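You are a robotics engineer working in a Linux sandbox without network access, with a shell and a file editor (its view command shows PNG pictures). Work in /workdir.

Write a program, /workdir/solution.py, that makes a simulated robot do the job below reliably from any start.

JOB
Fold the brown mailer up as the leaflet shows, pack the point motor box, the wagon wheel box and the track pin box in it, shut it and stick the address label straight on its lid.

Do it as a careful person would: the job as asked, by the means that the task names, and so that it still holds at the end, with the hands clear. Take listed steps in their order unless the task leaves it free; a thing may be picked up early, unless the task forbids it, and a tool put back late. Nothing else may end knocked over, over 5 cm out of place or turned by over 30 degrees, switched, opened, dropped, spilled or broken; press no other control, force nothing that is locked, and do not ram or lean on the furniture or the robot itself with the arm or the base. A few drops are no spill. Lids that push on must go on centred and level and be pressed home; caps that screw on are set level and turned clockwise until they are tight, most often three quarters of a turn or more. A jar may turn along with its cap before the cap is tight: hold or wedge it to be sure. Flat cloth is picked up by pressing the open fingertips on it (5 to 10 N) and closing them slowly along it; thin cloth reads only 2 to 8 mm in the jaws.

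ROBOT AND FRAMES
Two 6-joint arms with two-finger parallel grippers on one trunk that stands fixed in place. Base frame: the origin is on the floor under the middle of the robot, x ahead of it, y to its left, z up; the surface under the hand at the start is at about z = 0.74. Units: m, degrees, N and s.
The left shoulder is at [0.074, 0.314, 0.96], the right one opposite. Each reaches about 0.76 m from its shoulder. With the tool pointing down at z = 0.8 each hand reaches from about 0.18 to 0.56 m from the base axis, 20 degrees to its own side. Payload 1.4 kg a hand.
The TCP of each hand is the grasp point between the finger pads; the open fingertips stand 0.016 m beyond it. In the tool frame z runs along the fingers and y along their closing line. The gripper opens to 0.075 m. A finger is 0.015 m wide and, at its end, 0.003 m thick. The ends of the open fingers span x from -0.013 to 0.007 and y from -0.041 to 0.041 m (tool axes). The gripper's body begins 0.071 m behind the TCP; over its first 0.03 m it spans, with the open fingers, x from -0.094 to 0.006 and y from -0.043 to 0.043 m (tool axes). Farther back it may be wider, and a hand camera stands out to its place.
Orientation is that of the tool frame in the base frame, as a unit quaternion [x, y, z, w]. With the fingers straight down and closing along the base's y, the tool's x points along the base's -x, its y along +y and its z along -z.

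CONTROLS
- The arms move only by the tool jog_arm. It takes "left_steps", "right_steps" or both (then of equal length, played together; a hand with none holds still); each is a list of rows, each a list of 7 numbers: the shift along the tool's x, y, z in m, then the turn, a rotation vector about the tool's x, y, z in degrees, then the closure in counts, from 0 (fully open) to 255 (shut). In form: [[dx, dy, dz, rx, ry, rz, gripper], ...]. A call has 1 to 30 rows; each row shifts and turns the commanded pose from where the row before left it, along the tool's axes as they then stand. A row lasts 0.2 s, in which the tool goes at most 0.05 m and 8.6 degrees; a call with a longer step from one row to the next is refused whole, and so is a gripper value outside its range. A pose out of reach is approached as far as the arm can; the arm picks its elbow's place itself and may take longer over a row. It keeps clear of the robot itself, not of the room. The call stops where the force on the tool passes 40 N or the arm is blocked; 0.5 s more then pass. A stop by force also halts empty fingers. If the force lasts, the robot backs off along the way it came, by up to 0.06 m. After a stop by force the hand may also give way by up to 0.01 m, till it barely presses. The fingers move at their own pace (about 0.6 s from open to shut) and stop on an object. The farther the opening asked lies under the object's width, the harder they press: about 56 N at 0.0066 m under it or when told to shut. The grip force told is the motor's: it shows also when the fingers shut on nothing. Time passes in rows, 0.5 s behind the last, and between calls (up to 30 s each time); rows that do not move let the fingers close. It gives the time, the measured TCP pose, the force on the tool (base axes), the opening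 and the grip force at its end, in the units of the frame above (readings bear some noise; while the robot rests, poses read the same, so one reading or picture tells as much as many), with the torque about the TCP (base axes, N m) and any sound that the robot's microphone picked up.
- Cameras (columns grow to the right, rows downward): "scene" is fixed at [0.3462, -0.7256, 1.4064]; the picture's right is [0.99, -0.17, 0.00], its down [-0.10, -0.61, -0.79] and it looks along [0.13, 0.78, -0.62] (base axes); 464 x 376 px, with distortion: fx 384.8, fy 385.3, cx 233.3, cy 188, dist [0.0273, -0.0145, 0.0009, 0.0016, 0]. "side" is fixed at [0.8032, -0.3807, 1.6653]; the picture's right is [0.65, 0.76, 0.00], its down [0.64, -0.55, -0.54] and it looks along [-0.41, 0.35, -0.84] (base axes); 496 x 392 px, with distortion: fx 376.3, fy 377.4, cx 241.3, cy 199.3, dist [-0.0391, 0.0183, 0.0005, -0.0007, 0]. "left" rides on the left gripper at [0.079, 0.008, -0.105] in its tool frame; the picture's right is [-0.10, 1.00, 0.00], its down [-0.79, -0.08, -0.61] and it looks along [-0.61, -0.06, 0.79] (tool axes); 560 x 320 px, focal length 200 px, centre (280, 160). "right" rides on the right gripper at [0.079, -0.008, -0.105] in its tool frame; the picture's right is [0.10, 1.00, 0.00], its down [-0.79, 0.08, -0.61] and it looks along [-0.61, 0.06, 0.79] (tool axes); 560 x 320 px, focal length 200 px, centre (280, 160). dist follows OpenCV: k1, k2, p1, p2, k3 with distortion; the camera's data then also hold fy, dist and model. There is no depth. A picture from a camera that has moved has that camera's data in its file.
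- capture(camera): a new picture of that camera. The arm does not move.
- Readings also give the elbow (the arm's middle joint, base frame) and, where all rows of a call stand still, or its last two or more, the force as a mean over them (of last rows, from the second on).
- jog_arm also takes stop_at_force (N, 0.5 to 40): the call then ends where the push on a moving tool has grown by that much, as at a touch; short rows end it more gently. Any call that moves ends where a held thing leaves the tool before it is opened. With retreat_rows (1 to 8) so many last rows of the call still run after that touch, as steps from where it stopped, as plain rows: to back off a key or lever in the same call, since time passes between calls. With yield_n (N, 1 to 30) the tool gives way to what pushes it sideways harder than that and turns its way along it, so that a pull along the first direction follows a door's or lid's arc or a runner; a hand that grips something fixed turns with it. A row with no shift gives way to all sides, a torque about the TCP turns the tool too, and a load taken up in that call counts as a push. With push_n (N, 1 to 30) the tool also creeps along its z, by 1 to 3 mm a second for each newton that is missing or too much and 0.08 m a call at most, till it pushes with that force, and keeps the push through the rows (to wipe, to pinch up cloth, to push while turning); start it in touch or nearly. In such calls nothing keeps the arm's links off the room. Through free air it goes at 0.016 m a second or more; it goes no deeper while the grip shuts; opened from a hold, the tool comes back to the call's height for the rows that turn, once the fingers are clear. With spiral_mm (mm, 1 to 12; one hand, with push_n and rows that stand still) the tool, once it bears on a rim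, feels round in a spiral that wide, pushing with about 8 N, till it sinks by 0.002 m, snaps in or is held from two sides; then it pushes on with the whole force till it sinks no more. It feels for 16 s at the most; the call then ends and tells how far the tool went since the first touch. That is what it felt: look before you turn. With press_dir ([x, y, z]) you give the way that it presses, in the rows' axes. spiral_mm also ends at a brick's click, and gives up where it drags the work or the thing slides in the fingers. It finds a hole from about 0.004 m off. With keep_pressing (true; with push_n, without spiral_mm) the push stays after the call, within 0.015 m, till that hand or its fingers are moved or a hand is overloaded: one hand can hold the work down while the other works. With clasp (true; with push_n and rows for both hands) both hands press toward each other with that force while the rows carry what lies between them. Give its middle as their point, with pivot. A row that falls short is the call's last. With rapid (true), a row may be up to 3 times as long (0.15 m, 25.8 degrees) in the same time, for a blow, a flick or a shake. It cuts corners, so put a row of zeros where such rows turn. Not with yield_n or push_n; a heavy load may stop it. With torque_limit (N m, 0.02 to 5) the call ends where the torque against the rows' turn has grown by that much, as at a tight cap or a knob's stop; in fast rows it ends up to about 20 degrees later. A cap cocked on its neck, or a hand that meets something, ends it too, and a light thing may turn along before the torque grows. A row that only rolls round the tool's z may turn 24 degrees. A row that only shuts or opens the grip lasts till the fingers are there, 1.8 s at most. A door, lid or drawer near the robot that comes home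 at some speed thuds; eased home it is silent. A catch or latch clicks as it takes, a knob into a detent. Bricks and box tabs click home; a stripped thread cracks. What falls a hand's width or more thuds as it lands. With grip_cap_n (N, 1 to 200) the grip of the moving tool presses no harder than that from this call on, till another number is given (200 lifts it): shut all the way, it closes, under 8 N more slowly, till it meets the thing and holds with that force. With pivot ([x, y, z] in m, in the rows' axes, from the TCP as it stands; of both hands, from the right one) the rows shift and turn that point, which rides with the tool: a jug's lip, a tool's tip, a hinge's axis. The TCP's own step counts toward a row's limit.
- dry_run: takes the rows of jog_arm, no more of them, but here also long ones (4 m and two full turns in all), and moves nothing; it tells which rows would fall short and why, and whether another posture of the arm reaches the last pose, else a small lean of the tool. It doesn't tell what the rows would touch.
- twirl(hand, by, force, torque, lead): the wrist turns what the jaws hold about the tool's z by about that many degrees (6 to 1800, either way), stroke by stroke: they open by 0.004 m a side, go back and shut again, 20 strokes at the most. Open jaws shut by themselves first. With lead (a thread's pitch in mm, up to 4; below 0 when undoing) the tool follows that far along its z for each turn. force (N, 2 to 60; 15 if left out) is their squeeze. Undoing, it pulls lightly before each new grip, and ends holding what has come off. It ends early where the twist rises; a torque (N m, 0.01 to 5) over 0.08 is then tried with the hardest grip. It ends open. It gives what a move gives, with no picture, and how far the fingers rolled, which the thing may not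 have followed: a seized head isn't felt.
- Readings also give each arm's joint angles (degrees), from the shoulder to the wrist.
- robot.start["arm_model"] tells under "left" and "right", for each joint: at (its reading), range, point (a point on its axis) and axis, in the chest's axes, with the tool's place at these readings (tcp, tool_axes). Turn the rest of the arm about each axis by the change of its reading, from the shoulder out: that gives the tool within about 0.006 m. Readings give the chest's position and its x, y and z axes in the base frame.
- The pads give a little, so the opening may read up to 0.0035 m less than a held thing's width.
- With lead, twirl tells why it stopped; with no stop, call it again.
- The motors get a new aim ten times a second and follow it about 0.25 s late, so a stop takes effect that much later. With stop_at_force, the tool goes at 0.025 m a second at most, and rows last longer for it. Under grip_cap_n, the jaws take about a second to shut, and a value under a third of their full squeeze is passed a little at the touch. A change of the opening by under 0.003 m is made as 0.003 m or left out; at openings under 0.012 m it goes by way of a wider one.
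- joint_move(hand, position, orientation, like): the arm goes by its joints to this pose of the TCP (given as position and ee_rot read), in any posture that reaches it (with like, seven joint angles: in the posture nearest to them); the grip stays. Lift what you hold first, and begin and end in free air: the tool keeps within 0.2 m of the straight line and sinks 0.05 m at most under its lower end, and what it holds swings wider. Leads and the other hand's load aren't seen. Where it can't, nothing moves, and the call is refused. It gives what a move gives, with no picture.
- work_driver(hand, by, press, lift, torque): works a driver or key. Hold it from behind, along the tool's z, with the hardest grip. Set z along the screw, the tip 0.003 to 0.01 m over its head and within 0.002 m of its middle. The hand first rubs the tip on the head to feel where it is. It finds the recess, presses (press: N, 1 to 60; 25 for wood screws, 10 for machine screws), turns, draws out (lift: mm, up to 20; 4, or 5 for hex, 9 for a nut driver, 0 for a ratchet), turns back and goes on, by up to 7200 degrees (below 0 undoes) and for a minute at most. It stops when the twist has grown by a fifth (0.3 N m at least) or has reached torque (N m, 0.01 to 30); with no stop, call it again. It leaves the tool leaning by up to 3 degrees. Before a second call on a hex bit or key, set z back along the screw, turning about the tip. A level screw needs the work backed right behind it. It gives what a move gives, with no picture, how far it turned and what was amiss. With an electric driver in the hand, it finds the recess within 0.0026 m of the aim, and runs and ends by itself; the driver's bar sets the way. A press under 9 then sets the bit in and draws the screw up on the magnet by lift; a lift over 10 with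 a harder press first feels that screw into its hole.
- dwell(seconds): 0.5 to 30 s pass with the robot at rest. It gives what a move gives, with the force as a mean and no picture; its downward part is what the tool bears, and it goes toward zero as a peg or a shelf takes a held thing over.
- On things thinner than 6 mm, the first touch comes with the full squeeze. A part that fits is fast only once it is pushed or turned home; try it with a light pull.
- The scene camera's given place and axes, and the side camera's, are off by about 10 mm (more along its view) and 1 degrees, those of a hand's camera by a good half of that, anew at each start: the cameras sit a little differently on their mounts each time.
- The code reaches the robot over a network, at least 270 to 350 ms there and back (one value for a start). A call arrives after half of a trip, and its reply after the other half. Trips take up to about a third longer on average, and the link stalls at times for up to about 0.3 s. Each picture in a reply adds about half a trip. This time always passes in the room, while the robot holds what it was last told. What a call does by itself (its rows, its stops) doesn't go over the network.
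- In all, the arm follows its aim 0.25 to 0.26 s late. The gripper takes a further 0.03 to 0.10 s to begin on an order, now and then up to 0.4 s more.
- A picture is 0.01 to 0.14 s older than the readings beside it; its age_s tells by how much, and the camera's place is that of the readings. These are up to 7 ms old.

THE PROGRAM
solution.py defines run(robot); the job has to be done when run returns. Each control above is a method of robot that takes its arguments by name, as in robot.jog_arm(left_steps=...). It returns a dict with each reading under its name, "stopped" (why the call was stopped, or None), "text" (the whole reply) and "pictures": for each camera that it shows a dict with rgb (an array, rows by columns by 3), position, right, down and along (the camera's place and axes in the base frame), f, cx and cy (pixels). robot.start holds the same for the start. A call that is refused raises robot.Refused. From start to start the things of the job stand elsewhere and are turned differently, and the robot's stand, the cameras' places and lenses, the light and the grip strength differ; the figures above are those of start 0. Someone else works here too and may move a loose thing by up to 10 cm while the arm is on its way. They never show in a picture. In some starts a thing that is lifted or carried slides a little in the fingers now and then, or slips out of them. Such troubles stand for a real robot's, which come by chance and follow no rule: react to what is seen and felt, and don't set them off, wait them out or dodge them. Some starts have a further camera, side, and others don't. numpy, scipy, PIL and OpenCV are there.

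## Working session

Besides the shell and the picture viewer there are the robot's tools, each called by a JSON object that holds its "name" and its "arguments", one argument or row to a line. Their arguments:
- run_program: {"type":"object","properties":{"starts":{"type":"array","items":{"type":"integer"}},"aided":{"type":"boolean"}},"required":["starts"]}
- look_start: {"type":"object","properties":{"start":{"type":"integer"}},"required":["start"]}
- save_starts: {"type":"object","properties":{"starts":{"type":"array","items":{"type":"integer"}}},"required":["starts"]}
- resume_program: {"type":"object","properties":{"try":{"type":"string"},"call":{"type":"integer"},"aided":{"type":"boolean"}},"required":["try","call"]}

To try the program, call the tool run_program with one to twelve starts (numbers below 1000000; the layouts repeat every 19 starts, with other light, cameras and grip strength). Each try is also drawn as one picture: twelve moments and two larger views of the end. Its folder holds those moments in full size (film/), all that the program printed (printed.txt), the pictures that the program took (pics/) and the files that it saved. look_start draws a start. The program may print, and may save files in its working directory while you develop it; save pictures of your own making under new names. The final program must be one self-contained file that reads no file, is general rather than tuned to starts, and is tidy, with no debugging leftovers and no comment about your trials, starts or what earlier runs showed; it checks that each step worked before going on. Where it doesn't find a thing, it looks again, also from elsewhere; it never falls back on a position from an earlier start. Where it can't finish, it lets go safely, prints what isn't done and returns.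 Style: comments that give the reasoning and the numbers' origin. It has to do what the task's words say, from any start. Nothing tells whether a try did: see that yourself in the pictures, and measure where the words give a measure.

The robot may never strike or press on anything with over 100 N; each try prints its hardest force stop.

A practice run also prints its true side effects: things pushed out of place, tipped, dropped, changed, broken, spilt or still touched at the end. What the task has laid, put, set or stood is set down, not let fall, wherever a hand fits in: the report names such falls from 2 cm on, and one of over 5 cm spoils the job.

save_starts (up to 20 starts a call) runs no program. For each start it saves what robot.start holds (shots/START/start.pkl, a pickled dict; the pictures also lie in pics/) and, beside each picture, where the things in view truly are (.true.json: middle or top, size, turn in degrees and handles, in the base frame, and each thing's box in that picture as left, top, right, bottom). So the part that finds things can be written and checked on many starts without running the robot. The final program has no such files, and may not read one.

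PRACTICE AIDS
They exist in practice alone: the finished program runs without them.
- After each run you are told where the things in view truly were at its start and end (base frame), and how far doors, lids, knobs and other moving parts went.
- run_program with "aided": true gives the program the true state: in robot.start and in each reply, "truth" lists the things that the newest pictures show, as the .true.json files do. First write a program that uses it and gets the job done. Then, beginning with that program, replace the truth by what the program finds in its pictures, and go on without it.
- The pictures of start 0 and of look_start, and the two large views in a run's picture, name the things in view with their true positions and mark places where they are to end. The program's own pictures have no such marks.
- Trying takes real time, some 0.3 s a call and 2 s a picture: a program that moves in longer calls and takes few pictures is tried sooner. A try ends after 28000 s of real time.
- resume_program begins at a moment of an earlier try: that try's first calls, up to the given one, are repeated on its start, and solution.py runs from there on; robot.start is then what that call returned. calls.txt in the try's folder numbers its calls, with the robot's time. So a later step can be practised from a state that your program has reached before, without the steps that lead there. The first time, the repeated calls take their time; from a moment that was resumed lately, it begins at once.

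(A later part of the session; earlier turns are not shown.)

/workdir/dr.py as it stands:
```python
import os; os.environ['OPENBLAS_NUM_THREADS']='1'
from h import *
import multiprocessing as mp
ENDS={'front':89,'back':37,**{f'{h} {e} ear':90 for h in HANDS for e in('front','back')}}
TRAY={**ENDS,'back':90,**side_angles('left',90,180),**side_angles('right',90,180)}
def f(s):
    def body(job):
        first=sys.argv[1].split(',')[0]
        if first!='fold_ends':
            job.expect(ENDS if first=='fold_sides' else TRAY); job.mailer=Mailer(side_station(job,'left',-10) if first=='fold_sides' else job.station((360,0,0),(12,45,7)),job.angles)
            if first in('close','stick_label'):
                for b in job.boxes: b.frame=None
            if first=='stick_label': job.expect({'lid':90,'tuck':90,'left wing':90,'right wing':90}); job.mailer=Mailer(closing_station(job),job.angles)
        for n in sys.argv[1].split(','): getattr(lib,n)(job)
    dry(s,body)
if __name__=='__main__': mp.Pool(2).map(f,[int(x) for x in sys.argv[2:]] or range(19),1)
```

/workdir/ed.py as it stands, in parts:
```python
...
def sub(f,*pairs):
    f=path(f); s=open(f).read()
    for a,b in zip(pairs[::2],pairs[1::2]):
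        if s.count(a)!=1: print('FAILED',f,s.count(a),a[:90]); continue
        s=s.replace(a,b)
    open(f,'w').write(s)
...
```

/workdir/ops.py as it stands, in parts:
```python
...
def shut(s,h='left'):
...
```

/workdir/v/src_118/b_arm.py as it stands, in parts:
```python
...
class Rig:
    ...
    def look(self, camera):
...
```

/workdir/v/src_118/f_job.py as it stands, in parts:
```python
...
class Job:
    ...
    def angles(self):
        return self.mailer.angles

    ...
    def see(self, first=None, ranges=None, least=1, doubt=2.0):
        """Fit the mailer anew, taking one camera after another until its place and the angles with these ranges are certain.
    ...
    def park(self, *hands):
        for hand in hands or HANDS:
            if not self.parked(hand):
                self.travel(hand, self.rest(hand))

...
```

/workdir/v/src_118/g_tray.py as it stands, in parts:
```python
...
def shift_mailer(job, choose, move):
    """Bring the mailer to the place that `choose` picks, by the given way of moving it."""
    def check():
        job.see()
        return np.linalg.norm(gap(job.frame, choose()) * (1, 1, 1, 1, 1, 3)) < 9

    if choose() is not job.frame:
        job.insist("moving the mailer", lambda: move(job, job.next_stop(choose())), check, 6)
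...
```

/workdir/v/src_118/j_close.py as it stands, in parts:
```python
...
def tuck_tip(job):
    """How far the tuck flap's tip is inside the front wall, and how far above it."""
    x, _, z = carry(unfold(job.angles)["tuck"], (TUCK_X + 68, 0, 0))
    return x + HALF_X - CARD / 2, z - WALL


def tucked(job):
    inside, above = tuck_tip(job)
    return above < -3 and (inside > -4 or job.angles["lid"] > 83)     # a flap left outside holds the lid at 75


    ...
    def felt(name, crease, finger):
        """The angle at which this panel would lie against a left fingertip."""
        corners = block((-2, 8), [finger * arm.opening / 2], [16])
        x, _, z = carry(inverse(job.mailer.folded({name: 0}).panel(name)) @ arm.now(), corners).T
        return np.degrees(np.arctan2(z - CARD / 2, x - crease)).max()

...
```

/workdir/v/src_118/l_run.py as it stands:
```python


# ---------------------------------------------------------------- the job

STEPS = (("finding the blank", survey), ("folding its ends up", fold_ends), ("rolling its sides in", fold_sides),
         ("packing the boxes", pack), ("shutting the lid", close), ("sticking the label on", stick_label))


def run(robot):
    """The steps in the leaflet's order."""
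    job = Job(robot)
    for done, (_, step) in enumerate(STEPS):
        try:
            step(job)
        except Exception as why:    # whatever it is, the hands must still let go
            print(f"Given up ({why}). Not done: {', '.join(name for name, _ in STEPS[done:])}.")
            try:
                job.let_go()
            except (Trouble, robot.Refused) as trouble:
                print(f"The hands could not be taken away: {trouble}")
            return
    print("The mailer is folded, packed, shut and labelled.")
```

```bash
cd /workdir && ls -d */ | head -40; d=$(ls -d tries/118* runs/118* 2>/dev/null | head -20); echo $d; cat ed.py; cat build
```

```text
__pycache__/
pics/
runs/
shots/
src/
src_old/
start0/
v/
runs/118_start180 runs/118_start181 runs/118_start182 runs/118_start183 runs/118_start184 runs/118_start185 runs/118_start186 runs/118_start187 runs/118_start188 runs/118_start189 runs/118_start190 runs/118_start191
import glob,sys
sys.tracebacklimit=0
def path(f): return f if '/' in f else glob.glob('/workdir/src/'+f+'*')[0]
def sub(f,*pairs):
    f=path(f); s=open(f).read()
    for a,b in zip(pairs[::2],pairs[1::2]):
        if s.count(a)!=1: print('FAILED',f,s.count(a),a[:90]); continue
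        s=s.replace(a,b)
    open(f,'w').write(s)
def cut(f,a,b,new):
    f=path(f); s=open(f).read()
    if s.count(a)!=1: return print('FAILED cut',f,s.count(a),a[:90])
    i=s.index(a); k=s.index(b,i+1) if b else len(s)
    open(f,'w').write(s[:i]+new+s[k:])
#!/usr/bin/env python3
import glob,re
s=''.join(open(f).read() for f in sorted(glob.glob('/workdir/src/*.py')))
s=''.join(l for l in s.splitlines(True) if not re.search(r'\bB_(LOG|MARK)\(|\.dbg\b',l))
compile(s,'solution.py','exec'); open('/workdir/solution.py','w').write(s); print(len(s.splitlines()),'lines')
```

```bash
cd /workdir && cat runs/118_start191/printed.txt | cut -c1-250; grep -n -i "force\|stop" runs/118_start191/calls.txt | grep -v stop_at_force | cut -c1-200 | tail -8; sed -n '815,850p' runs/118_start191/calls.txt | cut -c1-170; sed -n 255,290p src/f_job.py
```

```text
shutting the lid: the left arm was stopped on its way: stopped in row 21 (left hand): the force on the tool passed its limit at 40 N (the readings are from after the stop); the commanded pose is now the measured one
The mailer is folded, packed, shut and labelled.
815 1162.4 s capture
816 1163.6 s capture
817 1165.0 s capture
818 1171.8 s jog_arm
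819 1173.3 s jog_arm
820 1175.0 s jog_arm
821 1178.3 s jog_arm
822 1178.6 s capture
823 1179.1 s capture
824 1180.3 s capture
825 1181.8 s capture
826 1183.7 s capture
827 1184.1 s capture
828 1188.0 s jog_arm
829 1188.4 s capture
830 1189.6 s jog_arm
831 1190.6 s jog_arm
832 1191.6 s jog_arm
833 1192.7 s jog_arm
834 1194.7 s jog_arm
835 1197.1 s jog_arm
836 1198.2 s jog_arm
837 1199.2 s jog_arm
838 1199.5 s capture
839 1201.3 s jog_arm
840 1202.3 s jog_arm
841 1203.6 s jog_arm
842 1204.8 s jog_arm
843 1206.4 s jog_arm
844 1207.4 s jog_arm
845 1209.2 s jog_arm
846 1211.0 s jog_arm
847 1212.2 s jog_arm
848 1213.3 s jog_arm
849 1217.1 s jog_arm
850 1218.1 s jog_arm
            self.rig.go(hand, here, raised(here, 25), slack=30, may_stop=True)
            self.busy.discard(hand)
            if self.arms[hand].now()[2, 3] < here[2, 3] + 5:
                raise Trouble(f"the {hand} hand cannot rise")

    def release(self, hand, opening=16, distance=45):
        """Open the jaws and draw the fingers straight back."""
        self.rig.grasp(hand, opening, may_stop=True)
        self.rig.go(hand, withdrawn(self.arms[hand].true(self.arms[hand].aim_q), distance), slack=40)
        self.busy.discard(hand)

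    def let_go(self, *hands):
        """After a mishap: free these hands, or both, and take them out of the way."""
        hands = hands or HANDS
        self.busy -= set(hands)
        for hand in hands:
            arm = self.arms[hand]
            arm.load = None
            if not self.parked(hand):
                self.rig.go(hand, (arm.now(), min(arm.opening + 14, OPEN)), may_stop=True, slack=40, grip_cap_n=200)
                here = arm.now()

                def room(way):
                    return sum(min(self.room(hand, arm.solve(pose(t * way) @ here, arm.q)[0], arm.grip).values())
                               for t in (0.3, 0.6, 1))

                ways = [45 * unit(a * UP - b * here[:3, 2] + (c, 0, 0))
                        for a, b, c in ((0.3, 1, 0), (1, 1, 0), (1, 0, 0), (1, 0, 0.7))]
                self.rig.go(hand, pose(max(ways, key=room)) @ here, speed=60, may_stop=True, slack=60)
        for hand in hands:
            try:
                self.park(hand)
            except Trouble:     # hemmed in, as far as is known; above it all there is room
                self.rig.go(hand, raised(self.arms[hand].now(), 90), speed=60, may_stop=True, slack=90)
        self.park(*hands)
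```

```bash
cd /workdir && sed -n 39,47p src/f_job.py; sed -n 150,165p src/f_job.py; sed -n 246,259p src/f_job.py; cat t106.py; cat t107.py; cat mk; sed -n 1,200p src/z*.py 2>/dev/null | head -80; ls src
```

```text
    def cameras(self, first=None):
        return list(dict.fromkeys([first or "scene", *self.rig.fixed, *HANDS]))

    # ---- looking

    def lying(self, tipped):
        """While its back wall is half up, the blank may tip back until the lid lies on the table."""
        return self.mailer.folded({"floor": self.angles["back"] - SAG, "back": 0}) if tipped else self.mailer

            eyes = np.array([View(self.rig.robot.start["pictures"][c]).told[:3, 3] for c in self.rig.fixed])[:, None, None]
            rays = unit(block(range(280, 560, 40), range(-180, 181, 60), [780])[:, None] - eyes)

            def hidden(T):
                balls, radii = arm.links(arm.reach(T)[0])
                balls, radii = np.r_[balls, [carry(T, (-30, 0, -80))]], np.r_[radii, 70]
                return (np.linalg.norm(cross(rays, balls - eyes), axis=-1) < radii + 10).any(-1).mean()

            self.rests[hand] = min((tool((x, k * y, 950), (20 * cosd(facing), -20 * k * sind(facing)), -facing * k)
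                                    for x, y, facing in ((320, 370, 65), (270, 470, 50), (200, 540, 30), (440, 400, 70))),
                                   key=lambda T: round(8 * hidden(T)))
        return self.rests[hand]

    def parked(self, hand):
        return np.linalg.norm(gap(self.arms[hand].now(), self.rest(hand))) < 50


    def press(self, hand, target, force):
        self.busy.add(hand)
        self.tipped = False
        self.rig.touch(hand, target, force=force)

    def lift(self, *hands):
        for hand in hands:
            here = self.arms[hand].now()
            self.rig.go(hand, here, raised(here, 25), slack=30, may_stop=True)
            self.busy.discard(hand)
            if self.arms[hand].now()[2, 3] < here[2, 3] + 5:
                raise Trouble(f"the {hand} hand cannot rise")

import sys,glob
from PIL import Image,ImageDraw
run=sys.argv[1]
ds=sorted(glob.glob(f'runs/{run}_start*'))
W,H=400,330
sheet=Image.new('RGB',(4*W,3*H))
for i,d in enumerate(ds):
    im=Image.open(sorted(glob.glob(d+'/film/*.png'))[-1]).convert('RGB')
    w,h=im.size
    im=im.crop((int(w*.15),int(h*.2),int(w*.9),int(h*.95))).resize((W,H),Image.LANCZOS)
    ImageDraw.Draw(im).text((4,4),d[-3:],fill='red')
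    sheet.paste(im,(i%4*W,i//4*H))
sheet.save('v/a.png'); print(w,h)
import sys,glob,json,numpy as np
from PIL import Image,ImageDraw
import solution as S
run=sys.argv[1]
ds=sorted(glob.glob(f'runs/{run}_start*'))
W,H=400,300
sheet=Image.new('RGB',(4*W,3*H))
T=S.level(452,-10,0)@S.tool((-20,45,150),(10,-10),-75)
eye=S.carry(T,(79,8,-105)); al=T[:3,:3]@(-.61,-.06,.79)
for i,d in enumerate(ds):
    best=None
    for f in sorted(glob.glob(d+'/pics/*_left.json'),key=lambda f:int(f.split('/')[-1].split('_')[0])):
        j=json.load(open(f))
        if np.linalg.norm(np.array(j['position'])*1000-eye)<70 and np.dot(j['along'],al)>.97: best=f
    if not best: print(d,'none'); continue
    im=Image.open(best.replace('.json','.png')).convert('RGB').crop((140,30,420,240)).resize((W,H),Image.LANCZOS)
    ImageDraw.Draw(im).text((4,4),d[-3:]+' '+best.split('/')[-1],fill='red')
    sheet.paste(im,(i%4*W,i//4*H))
sheet.save('v/a.png')
#!/usr/bin/env python3
"""mk 'body' | mk RUN_START:tag 'body' [RUN_START:tag 'body' ...]   ('>stage' in a body runs all stages from there on)"""
import sys,re
ST=['survey','fold_ends','fold_sides','pack','close','stick_label']
a=sys.argv[1:]; a=['',a[0]] if len(a)==1 else a
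s="import os; os.environ['OPENBLAS_NUM_THREADS']='1'\nimport sys; sys.path.insert(0,'/workdir')\nimport h as H\nfrom h import *\ncv2.setNumThreads(1)\n"; cases=[]
for i,(ck,body) in enumerate(zip(a[::2],a[1::2])):
    body=re.sub(r'>(\w+)(?:\.\.(\w+))?$',lambda m:'\n'.join(f'{x}(job)' for x in ST[ST.index(m[1]):ST.index(m[2] or ST[-1])+1]),body)
    s+=f"def body{i}(job):\n"+''.join('    '+l+'\n' for l in body.split('\n')); p=None
    if ck:
        d,t=ck.split(':'); p=f"/workdir/runs/{d.replace('_','_start')}/ck_{t}.pkl"
        print(d,[l[:22] for l in open(p.rsplit('/',1)[0]+'/log.txt') if l.startswith('CHECK '+t+' ')])
    cases.append(f"({p!r},body{i})")
open('/workdir/solution.py','w').write(s+f"def run(robot): pick(robot,[{','.join(cases)}])\n")
a_geom.py
b_arm.py
c_mailer.py
d2_things.py
d_see.py
e_room.py
f_job.py
g_tray.py
h_sides.py
i_pack.py
j_close.py
k_label.py
l_run.py
```

```bash
cd /workdir && cat > e1.py <<'EOF'
from ed import *
sub('j_close',
'''    inside, above = tuck_tip(job)
    return above < -3 and (inside > -4 or job.angles["lid"] > 83)     # a flap left outside holds the lid at 75
''',
'''    """A flap left outside holds the lid at about 75 degrees and springs back to under 50 itself."""
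    (inside, above), lid, tuck = tuck_tip(job), job.angles["lid"], job.angles["tuck"]
    return above < -3 and (inside > -4 or lid > 83 or min(lid, tuck) > 78)
''',
'''    def check():
        """In the pictures the walls' top edges can pass for a shut lid's, so it must have been felt to be down as well."""
        job.see("left", {"lid": (-8, 94 if felt[-1] else 82), "tuck": (20, 120)}, least=2)
        return felt[-1] and job.angles["lid"] > 83 and tucked(job)      # the pictures err by up to 5 degrees
''',
'''    def shut(camera):
        """In the pictures the walls' top edges can pass for a shut lid's, so it must have been felt to be down as well."""
        job.see(camera, {"lid": (-8, 94 if felt[-1] else 82), "tuck": (20, 120)}, least=2)
        return felt[-1] and job.angles["lid"] > 83 and tucked(job)      # the pictures err by up to 5 degrees

    def check():
        """The hand over the lid hides its edges; where touch and picture disagree, it makes way for a second look."""
        if shut("left"):
            return True
        if felt[-1]:
            job.park("left")
        return felt[-1] and shut("scene")
''')
EOF
python3 e1.py && ./build && timeout 500 python3 dr.py pack,close,stick_label 0 1 2>&1 | tail -12
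```

```text
3020 lines
0 motor(452,-10,0) wheel(452,-10,0) pin(452,-10,0) wings(452,-10,0) tuck(452,-10,0) shut(452,-10,0) stuck(452,-10,0) | tuck_in:r:right wing=3 crease_tuck:r:lid=4 tuck_in:r:lid=4 crease_tuck:r:tuck=5 crease_tuck:r:right wing=5 fold_wings:r:tuck=5 fold_wings:l:tuck=5
    grip -1 wagon wheel box -334.0 -0.882947592858927 45
1 motor(452,-10,0) wheel(452,-10,0) pin(452,-10,0) wings(452,-10,0) tuck(452,-10,0) shut(452,-10,0) stuck(452,-10,0) | take_box:l:stand=-1 put_box:l:stand=-1 Job.travel:l:stand=-1 Job.travel:l:tuck=2 Job.approach:l:tuck=2 put_box:l:tuck=2 put_box:l:lid=2 tuck_in:r:right wing=3 crease_tuck:r:lid=4 tuck_in:r:lid=4 crease_tuck:r:tuck=5 crease_tuck:r:right wing=5 fold_wings:r:tuck=5 fold_wings:l:tuck=5
```

{"name": "run_program", "arguments": {
  "starts": [191]
}}

```text
start 191: the program ran to its end; ended at 952 s after 667 calls; force stops 0; side effects: none; picture: runs/119_start191/film.png
truly, at the start (base frame, m): brown mailer middle [0.28, 0.033, 0.741], turned -68.0 degrees; point motor box middle [0.298, 0.508, 0.754], turned 14.0 degrees; brown mailer inside top [0.284, 0.034, 0.743], turned -68.0 degrees; wagon wheel box middle [0.318, 0.429, 0.754], turned 14.0 degrees; track pin box middle [0.338, 0.349, 0.754], turned 14.0 degrees; address label middle [0.411, -0.299, 0.815], turned -113.0 degrees; brown mailer front wall middle [0.194, -0.001, 0.741], turned to -0.0 degrees (shut 90.0, open 0.0); brown mailer right outer wall middle [0.328, -0.088, 0.741], turned to -0.0 degrees (shut 90.0, open 0.0); brown mailer back wall middle [0.367, 0.067, 0.741], turned to -0.0 degrees (shut 90.0, open 0.0); brown mailer right front ear middle [0.237, -0.108, 0.741], turned to -0.0 degrees (shut 90.0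, open 0.0); brown mailer left outer wall middle [0.232, 0.154, 0.741], turned to -0.0 degrees (shut 90.0, open 0.0); brown mailer right back ear middle [0.408, -0.04, 0.741], turned to 0.0 degrees (shut 90.0, open 0.0); brown mailer left front ear middle [0.153, 0.106, 0.741], turned to -0.0 degrees (shut 90.0, open 0.0); brown mailer left inner wall middle [0.203, 0.227, 0.741], turned to 0.0 degrees (shut 90.0, open 0.0); brown mailer right wall top middle [0.343, -0.125, 0.741], turned to 0.0 degrees (shut 90.0, open 0.0); brown mailer left back ear middle [0.323, 0.174, 0.741], turned to 0.0 degrees (shut 90.0, open 0.0)
truly, at the end (base frame, m): brown mailer middle [0.448, -0.004, 0.741], turned -91.0 degrees; point motor box middle [0.454, -0.005, 0.751], turned 0.0 degrees; wagon wheel box middle [0.334, 0.424, 0.754], turned -23.0 degrees; track pin box middle [0.353, 0.355, 0.754], turned 13.0 degrees; address label middle [0.411, -0.299, 0.815], turned -113.0 degrees; order board middle [0.335, 0.437, 0.743], turned 13.0 degrees; label feeder middle [0.451, -0.315, 0.777], turned -113.0 degrees; brown mailer right lid wing middle [0.505, -0.114, 0.869], turned to 0.3 degrees (shut 90.0, open 0.0); brown mailer right wall top middle [0.447, -0.094, 0.815], turned to 80.6 degrees (shut 90.0, open 0.0); brown mailer right front ear middle [0.415, -0.093, 0.777], turned to 89.5 degrees (shut 90.0, open 0.0); brown mailer left lid wing middle [0.508, 0.105, 0.869], turned to 0.1 degrees (shut 90.0, open 0.0); brown mailer right outer wall middle [0.447, -0.097, 0.778], turned to 89.7 degrees (shut 90.0, open 0.0); brown mailer left wall top middle [0.449, 0.087, 0.815], turned to 81.3 degrees (shut 90.0, open 0.0); brown mailer right inner wall middle [0.447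, -0.09, 0.78], turned to 98.8 degrees (shut 90.0, open 0.0); brown mailer left outer wall middle [0.449, 0.09, 0.778], turned to 89.7 degrees (shut 90.0, open 0.0); brown mailer right back ear middle [0.479, -0.094, 0.777], turned to 89.5 degrees (shut 90.0, open 0.0)
truly, parts that move: brown mailer front wall turns from 90 (shut) to 0 (open) degrees: -0 at the start, -0 to 153.4 on the way, 89.2 at the end; brown mailer right outer wall turns from 90 (shut) to 0 (open) degrees: -0 at the start, -0.1 to 90.3 on the way, 89.7 at the end; brown mailer back wall turns from 90 (shut) to 0 (open) degrees: -0 at the start, -0 to 92.4 on the way, 89.2 at the end; brown mailer right front ear turns from 90 (shut) to 0 (open) degrees: -0 at the start, -41.8 to 160.5 on the way, 89.5 at the end; brown mailer left outer wall turns from 90 (shut) to 0 (open) degrees: -0 at the start, -1.8 to 90.3 on the way, 89.7 at the end; brown mailer right back ear turns from 90 (shut) to 0 (open) degrees: 0 at the start, 0 to 164.2 on the way, 89.5 at the end; brown mailer left front ear turns from 90 (shut) to 0 (open) degrees: -0 at the start, -41.8 to 161.1 on the way, 89.5 at the end; brown mailer left inner wall turns from 90 (shut) to 0 (open) degrees: 0 at the start, -0.3 to 109.7 on the way, 98.1 at the end
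packing the wagon wheel box: the left hand has shut to 48 mm, not on what it should hold
packing the wagon wheel box: the left hand has shut to 48 mm, not on what it should hold
packing the wagon wheel box: the left hand has shut to 48 mm, not on what it should hold
packing the wagon wheel box: the left hand has shut to 49 mm, not on what it should hold
packing the wagon wheel box: the left hand has shut to 48 mm, not on what it should hold
packing the wagon wheel box: the left hand has shut to 49 mm, not on what it should hold
Given up (packing the wagon wheel box). Not done: packing the boxes, shutting the lid, sticking the label on.
```

View /workdir/runs/119_start191/film.png

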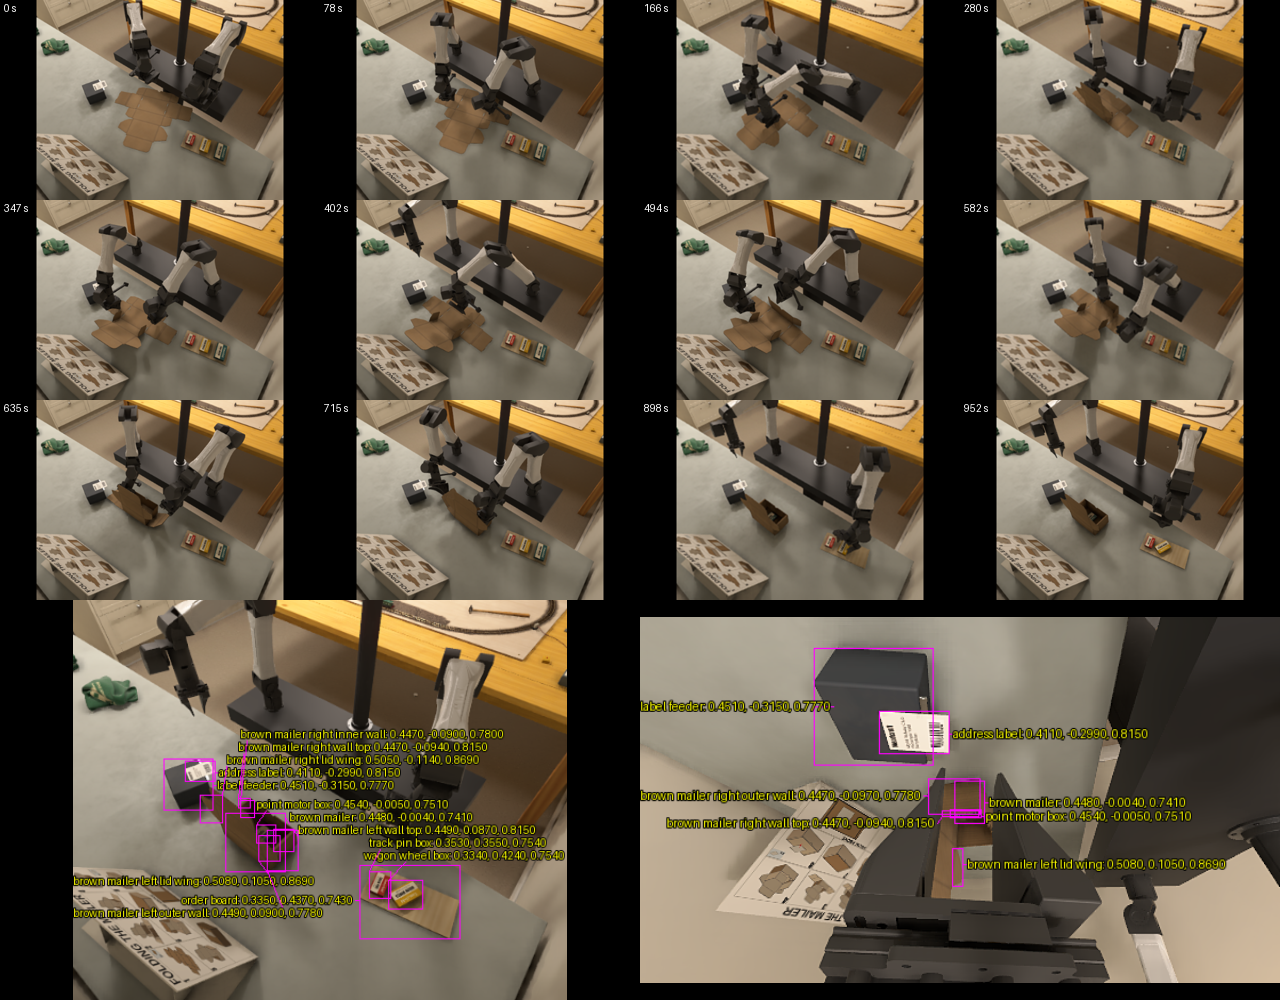

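```bash
cd /workdir && cat src/i_pack.py; ls runs/119_start191/pics | grep png | sort -n | tail -70 | tr '\n' ' '; cat pp.py
```

```text
# ---------------------------------------------------------------- packing

CORNER = np.array([8.0, 0.0, 16.0])     # the fingertip's lowest corner when the hand is pitched forward


def box_grips(job, box, base):
    """Ways to carry a box, the plainest first: (pick pose on the box's top, pose in the mailer, width between the jaws).

    The fingers end 2.5 mm above the box's underside, so that it can be set on a wider one.
    """
    length, width, height = box.size
    sides = [(a, length, width) for a in (0, 180)] + [(a, width, length) for a in (90, 270) if length < OPEN - 12]

    @cache
    def laid(pitch, along, across):
        grips = [(fork((off, 0, 2.5), 0, pitch, 0, CORNER), level(min(48.5 - along / 2, 18), 0, facing, base))
                 for facing in (0, -12) for off in (0, 10, 20, -10) if abs(off) < along / 2 - 9]
        return max(((job.rating("left", [(job.frame @ raised(place @ grip, up), job.mailer) for up in (0, 90 - base)], across + 12,
                                tuple("fingers " + n for n in ("floor", *(b.name for b in job.boxes))), 6), grip, place)
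                    for grip, place in grips), key=lambda r: r[0])

    # Jaws that close askew turn the light box straight; that serves where the arm is at full stretch.
    for skew, (yaw, along, across), pitch in product((0, 14, -14, 26, -26), sides, (34, 40, 28, 46, 20)):
        room, grip, place = laid(pitch, along, across)
        if not skew or across < 55:
            yield room, level(0, 0, yaw + skew, -height) @ grip, place, grip, across, min(across + 22 + abs(skew) // 3, OPEN)


def step_aside(job, y):
    """Move the mailer 55 mm away from a box that has dropped at this y, unless that has been done before."""
    if abs(job.frame[1, 3] + 10) < 30:
        move_tray(job, job.station((452, job.frame[1, 3] + 55 * np.sign(job.frame[1, 3] - y), 0), (5, 12, 2)))
        job.park("left")


def neighbour(job, box):
    """Another box that has come to lie too close beside this one for a finger, or None."""
    flanks = carry(box.frame, block((-10, 10), (-box.size[1] / 2, box.size[1] / 2), [-8]))
    others = [other for other in job.boxes if other is not box and other.frame is not None]
    return next((other for other in others if other.solid.distance(carry(inverse(other.frame), flanks)).min() < 16), None)


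def swing_away(job, box, other):
    """Push a box's end at the corner that is next to the other box; 24 mm turn it some 25 degrees away."""
    rig, (length, width, height) = job.rig, box.size

    def push(yaw, pitch):
        end = box.frame @ level(0, 0, yaw, 0) @ pose((-length / 2, 0, -height))
        y = np.sign(carry(inverse(end), other.frame[:3, 3])[1]) * (width / 2 - 7)
        x_out, y_out = end[:2, 3] - job.arms["left"].points[0, :2]
        return [fork(carry(end, (x, y, z)), 0, pitch, np.degrees(np.arctan2(y_out, x_out)), CORNER)
                for x, z in ((-20, 45), (-20, 9), (24, 9), (18, 55))]

    # Better from the end that makes it stand out farther beyond the other.
    ends = (0, 180) if carry(inverse(box.frame), other.frame[:3, 3])[0] < 0 else (180, 0)
    options = [(keys, [(T, job.mailer) for T in keys]) for keys in (push(yaw, pitch) for yaw in ends for pitch in (25, 40))]
    keys = job.feasible("left", options, 0, tuple("fingers " + thing.name for thing in (job.board, *job.boxes)), 6)
    job.travel("left", keys[0], 0)
    rig.go("left", keys[1], speed=50, slack=12)
    rig.settle("left")
    rig.go("left", *keys[2:], speed=40, slack=12)
    rig.go("left", (raised(withdrawn(keys[-1], 25), 10), OPEN), slack=40)
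    views = [rig.look("left")]
    for thing in (box, other):
        thing.find(views, thing.frame)


def take_box(job, box, base):
    """Pick a box up; returns its place in the mailer and the hand's pose on its underside."""
    rig, arm = job.rig, job.arms["left"]

    def best_grip():
        rated = []
        for room, key, *rest in box_grips(job, box, base):
            if not rated or room > max(r[0] for r in rated):
                keys = [(raised(box.frame @ key, up), job.mailer) for up in (0, 55)]
                rated.append((min(room, job.rating("left", keys, rest[-1], ("fingers board", "fingers " + box.name), 6)),
                              key, *rest))
                if rated[-1][0] >= 6:
                    break
        return max(rated, key=lambda r: r[0])

    def pick():
        """A box that is turned half round looks much the same, and is taken the same way."""
        return min((box.frame @ level(0, 0, yaw, 0) @ key for yaw in (0, 180)), key=lambda T: np.linalg.norm(gap(target, T)))

    if np.linalg.norm(gap(job.frame, box.frame)[:2]) < 180 and best_grip()[0] < 5:
        step_aside(job, box.frame[1, 3])
    for _ in range(7):
        room, key, place, grip, across, opening = best_grip()
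        B_LOG("    grip", round(room), box.name, yaw_of(key) - 180, key[2, 2], across)
        target = box.frame @ key
        job.travel("left", raised(target, 55), opening)
        arrived = arm.aim_q
        job.spot(box, "left")
        if neighbour(job, box) and best_grip()[0] < 1:
            swing_away(job, box, neighbour(job, box))
        elif arm.aim_q is arrived and np.linalg.norm(gap(target, pick())) < 18:
            break
    else:
        raise Trouble("it does not stay where it was seen")
    before, target, up = box.frame, pick(), 20
    rig.go("left", raised(target, up), slack=12)
    rig.settle("left")
    if not box.find([rig.look("left")], before, rise=2, rough=False) or box.quality < 0.55:     # moved, or only in the hand's shade
        B_LOG("    shade", 0, box.quality)
        box.frame, up = before, 55
        rig.go("left", raised(target, up), slack=12)
        job.spot(box, "left")
    if np.linalg.norm(gap(arm.now(), raised(pick(), up))) > 18:
        raise Trouble("it does not stay where it was seen")
    rig.go("left", raised(pick(), 7), speed=50, slack=12)
    rig.settle("left")
    rig.touch("left", raised(pick(), -2.5), CORNER, 5)      # the open fingertips feel what the box lies on
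    rig.go("left", pick(), speed=25, slack=12)
    rig.pinch("left", across - 5, across + 3, grip_cap_n=15)     # the full squeeze would crush such thin card
    return place, grip, across


def put_box(job, box, place, grip, across):
    """Carry the held box over the walls and set it down; it is let go only when it stands."""
    rig, arm, height = job.rig, job.arms["left"], box.size[2]
    turned = level(0, 0, 0 if across == box.size[1] else 90, height)
    arm.load, box.frame = (box.solid, inverse(grip) @ turned), None
    rig.go("left", raised(arm.true(arm.aim_q), 45), slack=20)
    job.approach("left", lambda: raised(job.frame @ place @ grip, 95 - place[2, 3]), 0)
    if arm.opening < across - 5:
        raise Trouble("it has slipped out of the fingers")
    # It may have slid in the fingers; the hand's camera shows by how much.
    slid = box.slid(rig.look("left"), arm.now() @ arm.load[1], unit(cross(arm.now()[:3, 1], UP)))
    B_LOG("    slid", 0, slid)
    grip = grip @ inverse(arm.now()) @ pose(-slid) @ arm.now()
    for up, speed in ((86 - place[2, 3], 120), (12, 120), (-1, 30)):
        rig.go("left", raised(job.frame @ place @ grip, up), speed=speed)
        if up > 0:
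            rig.settle("left")
    arm.load, box.frame = None, job.frame @ place @ turned
    rig.grasp("left", min(across + 12, OPEN), grip_cap_n=200)
    rig.go("left", raised(job.frame @ place @ grip, 90 - place[2, 3]))


# The mailer's shade tints everything; its card is 0.2 to 0.6 redder there than the table, and 0.3 to 0.5 less blue.
IN_SHADE = {"point motor box": lambda view: view.red < -0.04,
            "wagon wheel box": lambda view: view.red + view.blue < -0.62,
            "track pin box": lambda view: view.red > 0.72}


def seen_inside(job, box, base):
    """Whether 400 square mm of the box's colour show between the mailer's walls; a packed box shows over 1000."""
    job.approach("left", lambda: job.frame @ tool((-20, 45, 150), (10, -10), -75), OPEN)
    view = job.rig.look("left")
    points = carry(job.frame, block(range(-50, 51, 2), range(-80, 81, 2), [base + box.size[2]]))
    coloured = view.sample(view.pixels(points)[None], np.float32(IN_SHADE[box.name](view)))[0]
    B_LOG("    inside", 0, 4 * coloured @ view.sees(points))
    return 4 * coloured @ view.sees(points) > 400


def pack_box(job, box, base):
    """Lay a box in at the height `base`; if it drops on the way, it is looked for and taken again."""
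    arm = job.arms["left"]

    def inside():
        return (abs(carry(inverse(job.frame), box.frame[:3, 3]) - (0, 0, 40)) < (40, 70, 45)).all()

    def act():
        if box.frame is None:
            job.spot(box, "left")
        place, grip, across = take_box(job, box, base)
        taken = arm.true(arm.aim_q)
        try:
            put_box(job, box, place, grip, across)
        except Trouble:
            if arm.load and arm.opening > across - 5:       # still in the fingers: it is set back, not dropped
                job.travel("left", raised(taken, 45))
                job.rig.go("left", taken, speed=50, slack=20)
            raise

    def check():
        if box.frame is None or inside():
            if seen_inside(job, box, base):
                return True
            try:
                job.spot(box, "left")
            except Trouble:     # it may lean on the wall that it was carried toward, or be hidden by it
                step_aside(job, job.frame[1, 3] + HALF_Y)
                job.spot(box, "left")
        return inside()

    job.insist(f"packing the {box.name}", act, check, 6)
    job.boxes.remove(box)


def pack(job):
    """The hand is too wide to lay the boxes side by side; stacked, the largest lowest, they stay 20 mm under the lid."""
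    job.park("right")
    shift_mailer(job, lambda: closing_station(job), move_tray)
    base = CARD
    for box in job.boxes[:]:
        pack_box(job, box, base)
        base += box.size[2]
        B_MARK(job, box.name.split()[1])
332_side.png 333_right.png 336_right.png 343_left.png 361_left.png 362_scene.png 365_right.png 373_left.png 383_right.png 390_left.png 391_scene.png 392_side.png 393_right.png 394_scene.png 397_left.png 409_scene.png 412_right.png 418_left.png 429_left.png 430_scene.png 432_left.png 438_right.png 449_right.png 450_scene.png 452_right.png 453_scene.png 454_side.png 465_scene.png 466_side.png 468_scene.png 469_side.png 471_left.png 483_left.png 484_scene.png 485_side.png 486_scene.png 487_side.png 489_left.png 504_left.png 505_scene.png 507_left.png 522_right.png 535_right.png 536_scene.png 537_side.png 538_left.png 540_right.png 541_scene.png 557_right.png 558_scene.png 563_left.png 576_scene.png 578_left.png 583_left.png 592_left.png 597_left.png 607_left.png 610_left.png 612_left.png 615_left.png 628_left.png 631_left.png 644_left.png 649_left.png 662_left.png 665_left.png 677_left.png 680_left.png 692_left.png 694_left.png """pp RUN_START:n1c,n2c+... [cols] [zoom]: saved pictures (built runs) at or after each number"""
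import sys,glob,cv2,numpy as np,os
ims=[]; k=float(sys.argv[3]) if len(sys.argv)>3 else 1
for spec in sys.argv[1].split('+'):
    d,ns=spec.split(':')
    for n in ns.split(','):
        cam={'s':'scene','d':'side','l':'left','r':'right'}[n[-1]]
        fs=sorted((int(os.path.basename(f).split('_')[0]),f) for f in glob.glob('runs/'+d.replace('_','_start')+f'/pics/*_{cam}.png'))
        i,f=next((x for x in fs if x[0]>=int(n[:-1])),fs[-1]); im=cv2.resize((255*(cv2.imread(f)/255.)**.75).astype(np.uint8),None,fx=k,fy=k,interpolation=cv2.INTER_CUBIC)
        im=im[::-1,::-1].copy() if n[-1] in 'lr' else im; cv2.putText(im,f'{d} {i}',(5,15),0,.5,(255,0,0),1); ims.append(im)
c=int(sys.argv[2]) if len(sys.argv)>2 else 3
H,W=max(i.shape[0] for i in ims),max(i.shape[1] for i in ims); ims=[np.pad(i,((0,H-i.shape[0]),(0,W-i.shape[1]),(0,0))) for i in ims]
while len(ims)%c: ims.append(0*ims[0])
cv2.imwrite('v/a.png',np.vstack([np.hstack(ims[i:i+c]) for i in range(0,len(ims),c)]))
```

```bash
cd /workdir && python3 pp.py 119_191:583l,592l,597l,607l,610l,612l,615l,628l,631l,644l,649l,694l 3 1; sed -n '578,668p' runs/119_start191/calls.txt | awk '{printf "%s:%s:%s ", $1,$2,$4}'; grep -n "def pinch" -A22 src/b_arm.py; grep -n "def touch" -A25 src/b_arm.py; grep -n -i "wagon wheel box" src/d2_things.py src/f_job.py src/l_run.py
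```

```text
578:819.7:jog_arm 579:820.0:capture 580:821.4:jog_arm 581:822.5:jog_arm 582:823.5:jog_arm 583:824.9:jog_arm 584:826.0:jog_arm 585:827.0:jog_arm 586:828.2:jog_arm 587:831.0:jog_arm 588:832.6:jog_arm 589:834.2:jog_arm 590:837.0:jog_arm 591:841.6:jog_arm 592:842.0:capture 593:843.7:jog_arm 594:844.7:jog_arm 595:845.0:capture 596:846.4:jog_arm 597:848.1:jog_arm 598:849.1:jog_arm 599:850.1:jog_arm 600:851.2:jog_arm 601:852.6:jog_arm 602:855.4:jog_arm 603:857.0:jog_arm 604:858.6:jog_arm 605:861.9:jog_arm 606:865.0:jog_arm 607:865.3:capture 608:866.8:jog_arm 609:867.9:jog_arm 610:868.9:jog_arm 611:869.9:jog_arm 612:870.2:capture 613:871.7:jog_arm 614:872.7:jog_arm 615:873.8:jog_arm 616:874.8:jog_arm 617:876.2:jog_arm 618:877.2:jog_arm 619:878.7:jog_arm 620:881.1:jog_arm 621:882.6:jog_arm 622:884.3:jog_arm 623:887.1:jog_arm 624:890.4:jog_arm 625:890.7:capture 626:892.3:jog_arm 627:893.3:jog_arm 628:893.6:capture 629:895.0:jog_arm 630:896.5:jog_arm 631:897.5:jog_arm 632:898.5:jog_arm 633:900.0:jog_arm 634:903.0:jog_arm 635:904.5:jog_arm 636:906.2:jog_arm 637:908.7:jog_arm 638:911.8:jog_arm 639:912.1:capture 640:913.9:jog_arm 641:914.9:jog_arm 642:915.2:capture 643:916.6:jog_arm 644:917.7:jog_arm 645:919.1:jog_arm 646:920.1:jog_arm 647:921.3:jog_arm 648:922.5:jog_arm 649:925.1:jog_arm 650:926.7:jog_arm 651:928.3:jog_arm 652:930.7:jog_arm 653:933.6:jog_arm 654:934.0:capture 655:935.7:jog_arm 656:936.0:capture 657:937.6:jog_arm 658:938.6:jog_arm 659:939.6:jog_arm 660:940.6:jog_arm 661:942.1:jog_arm 662:943.1:jog_arm 663:944.3:jog_arm 664:946.8:jog_arm 665:948.3:jog_arm 666:950.0:jog_arm 667:952.1:jog_arm 393:    def pinch(self, hand, least, most, **options):
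394-        """Shut the jaws and check by their opening that they hold what they should."""
395-        self.grasp(hand, 0, **options)
396-        if not least <= self.arms[hand].opening <= most:
397-            raise Trouble(f"the {hand} hand has shut to {self.arms[hand].opening:.0f} mm, not on what it should hold")
398-
399-
400-def cover(view, part):
401-    """Mark the pixels that a convex piece covers; what lies behind the lens is cut off first."""
402-    depth = view.depth(part) - 5
403-    ahead, behind = part[depth > 0], part[depth <= 0]
404-    if len(ahead):
405-        t = (depth[depth > 0][:, None] / (depth[depth > 0][:, None] - depth[depth <= 0][None]))[..., None]
406-        cut = (ahead[:, None] + t * (behind[None] - ahead[:, None])).reshape(-1, 3)
407-        uv = np.clip(view.pixels(np.r_[ahead, cut]), -2e4, 2e4)
408-        cv2.fillConvexPoly(view.hidden, cv2.convexHull(np.round(uv).astype(np.int32)), 1)
355:    def touch(self, hand, target, on=TIP, force=6.0):
356-        """Set the point `on` down where the target has it touch, and take the height felt for the true one."""
357-        arm = self.arms[hand]
358-        self.go(hand, arm.pressing(target, -force * UP, on), speed=25, on=on, slack=15, may_stop=True)
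359-        self.bear(hand, force)
360-        error = carry(target, on)[2] - carry(arm.now(), on)[2]
361-        arm.trim = raised(arm.trim, error)
362-        q = arm.solve(arm.pressing(arm.now(), -arm.force[2] * UP, on), arm.q)[0]
363-        arm.recount(arm.chain(q)[0], q)
364-        return error
365-
366-    def skim(self, hand, target):
367-        """Go to a pose close over the table, whose height the fingertips feel first."""
368-        tips = block((-2, 8), np.outer((-0.5, 0.5), self.arms[hand].grip + np.array([0, 4])).ravel(), [16])
369-        lowest = min(tips, key=lambda tip: carry(target, tip)[2])
370-        height = carry(target, lowest)[2] - TABLE
371-        if height < 7:
372-            self.go(hand, raised(target, 4 - height), speed=50)
373-            self.touch(hand, raised(target, -height), lowest, 4)
374-        self.go(hand, raised(target, max(0.8 - height, 0)), speed=50)
375-        self.settle(hand)
376-
377-    def settle(self, hand, within=0.8, tries=3):
378-        """In free air, take out what the joints' friction has left between command and reading."""
379-        arm = self.arms[hand]
380-        wanted, q = arm.chain(arm.aim_q)[0], arm.aim_q
src/d2_things.py:179:             box("wagon wheel box", (75, 45, 16),
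```

View /workdir/v/a.png

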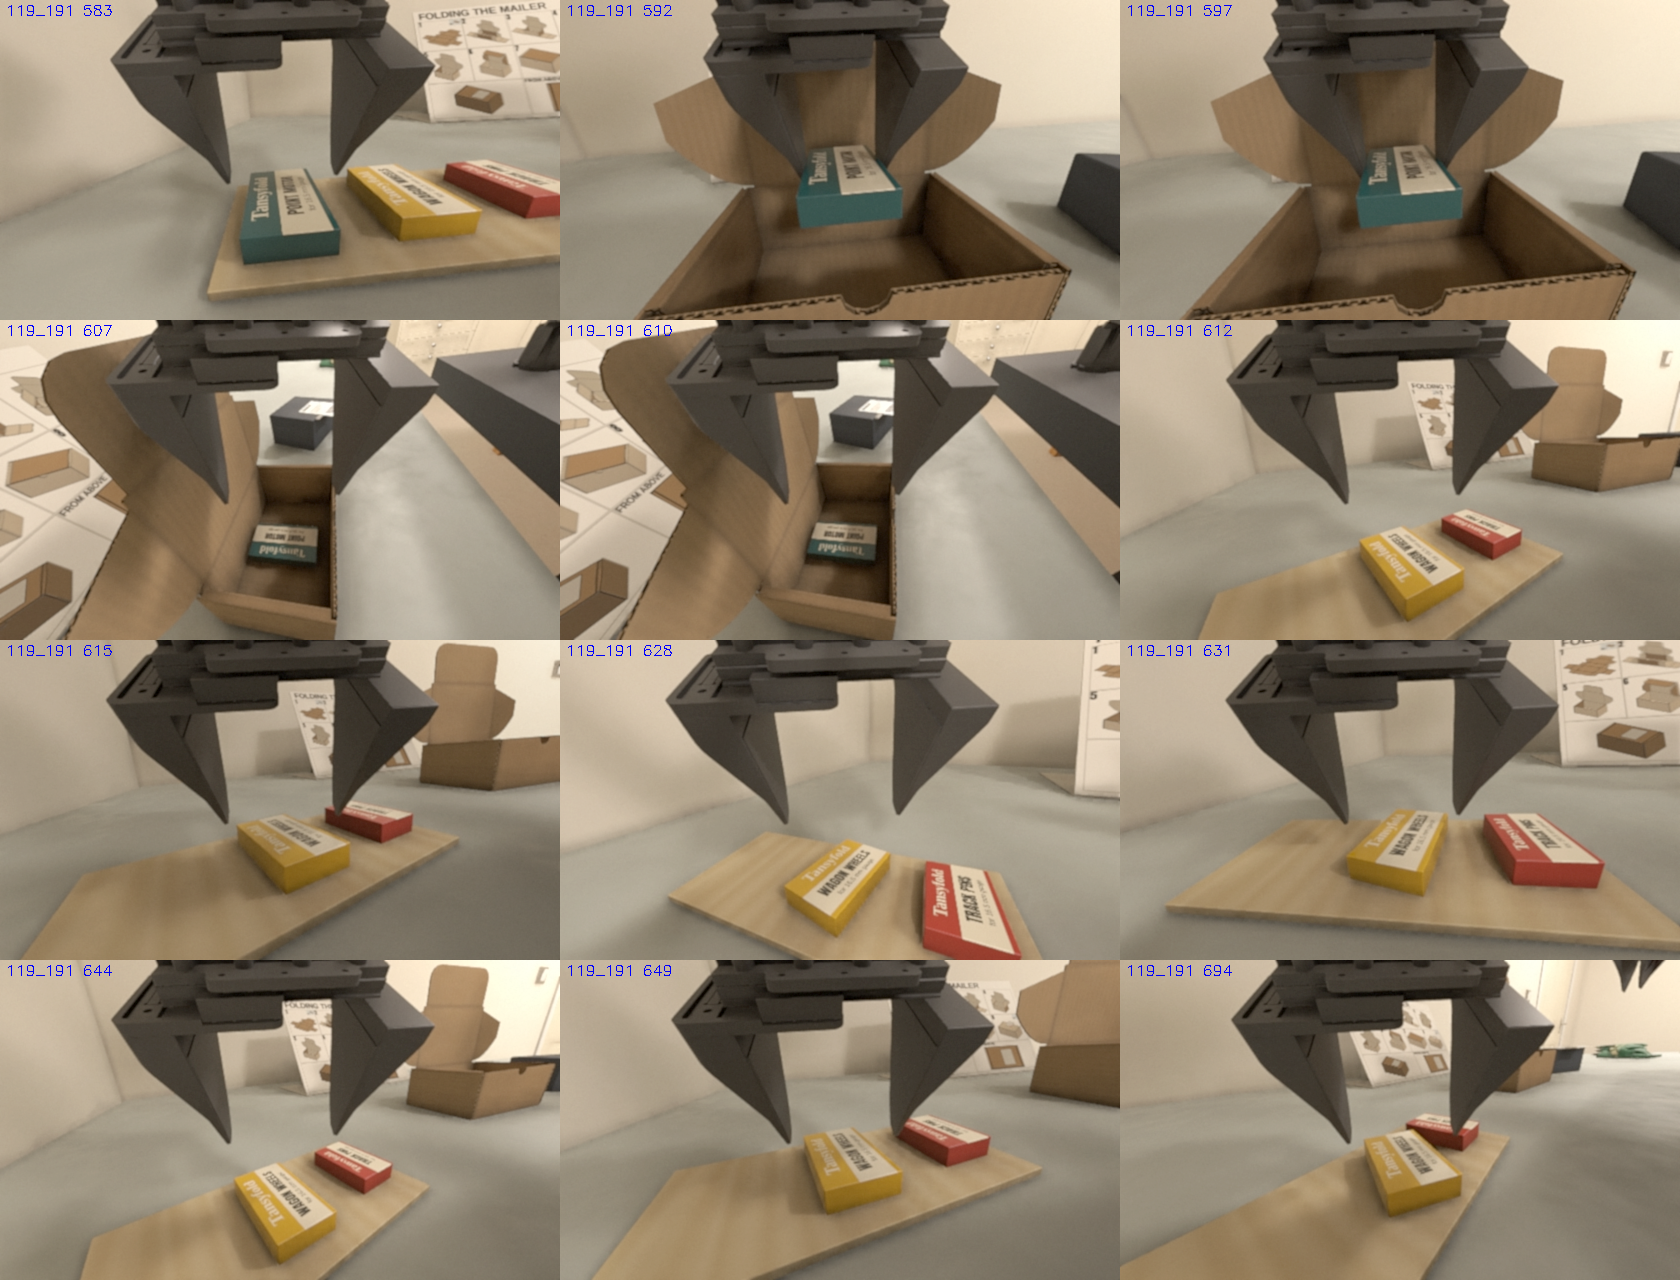

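```bash
cd /workdir && cp solution.py v/solution_119.py && grep -n "def grasp" -A12 src/b_arm.py; grep -n "def play" -A48 src/b_arm.py; cat > solution.py <<'EOF'
def run(robot):
    s = robot.start
    def show(tag, r):
        print(tag, r.get("t"), r["left_gripper_width"], r["left_grasp_force"], r["left_position"], r["left_ft_force"], r.get("stopped"))
    show("start", s)
    robot.capture(camera="left")
    still = lambda g, n: [[0, 0, 0, 0, 0, 0, g]] * n
    show("wait", robot.jog_arm(left_steps=still(255, 5), grip_cap_n=15))
    robot.capture(camera="left")
    for i in range(2):
        show("open", robot.jog_arm(left_steps=still(60, 1), grip_cap_n=15))
        show("shut", robot.jog_arm(left_steps=still(255, 1), grip_cap_n=15))
        show("wait", robot.jog_arm(left_steps=still(255, 3), grip_cap_n=15))
        robot.capture(camera="left")
    show("lift", robot.jog_arm(left_steps=[[0, 0, -0.01, 0, 0, 0, 255]] * 4))
    robot.capture(camera="left")
    show("wait", robot.jog_arm(left_steps=still(255, 3)))
EOF
```

```text
390:    def grasp(self, hand, opening, **options):
391-        return self.play({hand: [(self.arms[hand].aim_q, opening)]}, **options)
392-
393-    def pinch(self, hand, least, most, **options):
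394-        """Shut the jaws and check by their opening that they hold what they should."""
395-        self.grasp(hand, 0, **options)
396-        if not least <= self.arms[hand].opening <= most:
397-            raise Trouble(f"the {hand} hand has shut to {self.arms[hand].opening:.0f} mm, not on what it should hold")
398-
399-
400-def cover(view, part):
401-    """Mark the pixels that a convex piece covers; what lies behind the lens is cut off first."""
402-    depth = view.depth(part) - 5
260:    def play(self, paths, may_stop=False, **options):
261-        """Run paths of (joint readings, opening), one entry a row; returns why it stopped, if it did and may."""
262-        count = max(map(len, paths.values()))
263-        paths = {hand: path + path[-1:] * (count - len(path)) for hand, path in paths.items()}
264-        holding = any(arm.grip < arm.opening - 1 and arm.opening > 1 for arm in map(self.arms.get, paths))
265-        rows = {}
266-        for hand, path in paths.items():
267-            arm = self.arms[hand]
268-            poses = [arm.command] + [arm.chain(q)[0] for q, _ in path[:30]]
269-            steps = [inverse(a) @ b for a, b in zip(poses, poses[1:])]
270-            rows[hand + "_steps"] = [[*map(float, step[:3, 3] / 1000), *map(float, turn_of(step)),
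271-                                      int(round(255 * (1 - np.clip(opening / OPEN, 0, 1))))]
272-                                     for step, (_, opening) in zip(steps, path)]
273-        reply = self.note(self.robot.jog_arm(**rows, **options))
274-        short = None if reply["stopped"] else next((f"{k}: {reply[k]}" for k in reply if "out of reach" in k), None)
275-        stopped = reply["stopped"] or short
276-        row = re.search(r"row (\d+)", stopped or "")    # the call ends with a row that is stopped or falls short
277-        done = min(int(row[1]) if row else 30, count)
278-        for hand, path in paths.items():
279-            arm = self.arms[hand]
280-            before = path[done - 2][0] if done > 1 else arm.aim_q
281-            arm.aim_q, arm.grip = path[done - 1]
282-            if short and short.startswith(hand):
283-                step = np.linalg.norm(gap(arm.chain(before)[0], arm.chain(arm.aim_q)[0])[:3])
284-                arm.aim_q = arm.aim_q + (before - arm.aim_q) * min(shortfall(short) / max(step, 0.1), 1)
285-            arm.command = arm.chain(arm.aim_q)[0]
286-            if reply["stopped"]:
287-                arm.command, arm.aim_q, arm.bias = arm.read, arm.q, np.eye(4)
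288-        if short and ("at its end" in short or shortfall(short) < 9):
289-            stopped = None      # the plans stay within the joints' ranges, so this is a matter of some mm
290-        if stopped and "left the tool" in stopped and not holding:
291-            done, stopped = done - 1, None      # a false alarm: card that has brushed both pads counts as held
292-        if stopped and not may_stop:
293-            raise Trouble(f"the move was stopped: {stopped}")
294-        if stopped or done == count:
295-            return stopped
296-        rest = {hand: self.thin(self.arms[hand], path[done:done + 1]) + path[done + 1:] for hand, path in paths.items()}
297-        return self.play(rest, may_stop, **options)
298-
299-    def plan(self, hand, keys, speed=120.0, spin=36.0, on=TIP, slack=6.0):
300-        """Rows that lead the point `on` in straight lines through the keys: poses or (pose, opening)."""
301-        arm = self.arms[hand]
302-        q, opening, at = arm.aim_q, arm.grip, arm.true(arm.aim_q) @ pose(on)
303-        path = []
304-        for key in keys:
305-            target, wanted = key if isinstance(key, tuple) else (key, opening)
306-            target = target @ pose(on)
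307-            d = gap(at, target)
308-            count = int(np.ceil(max(np.linalg.norm(d[:3]) / min(speed, 200), np.linalg.norm(d[3:]) / spin, 0.01) * 5 - 0.01))
```

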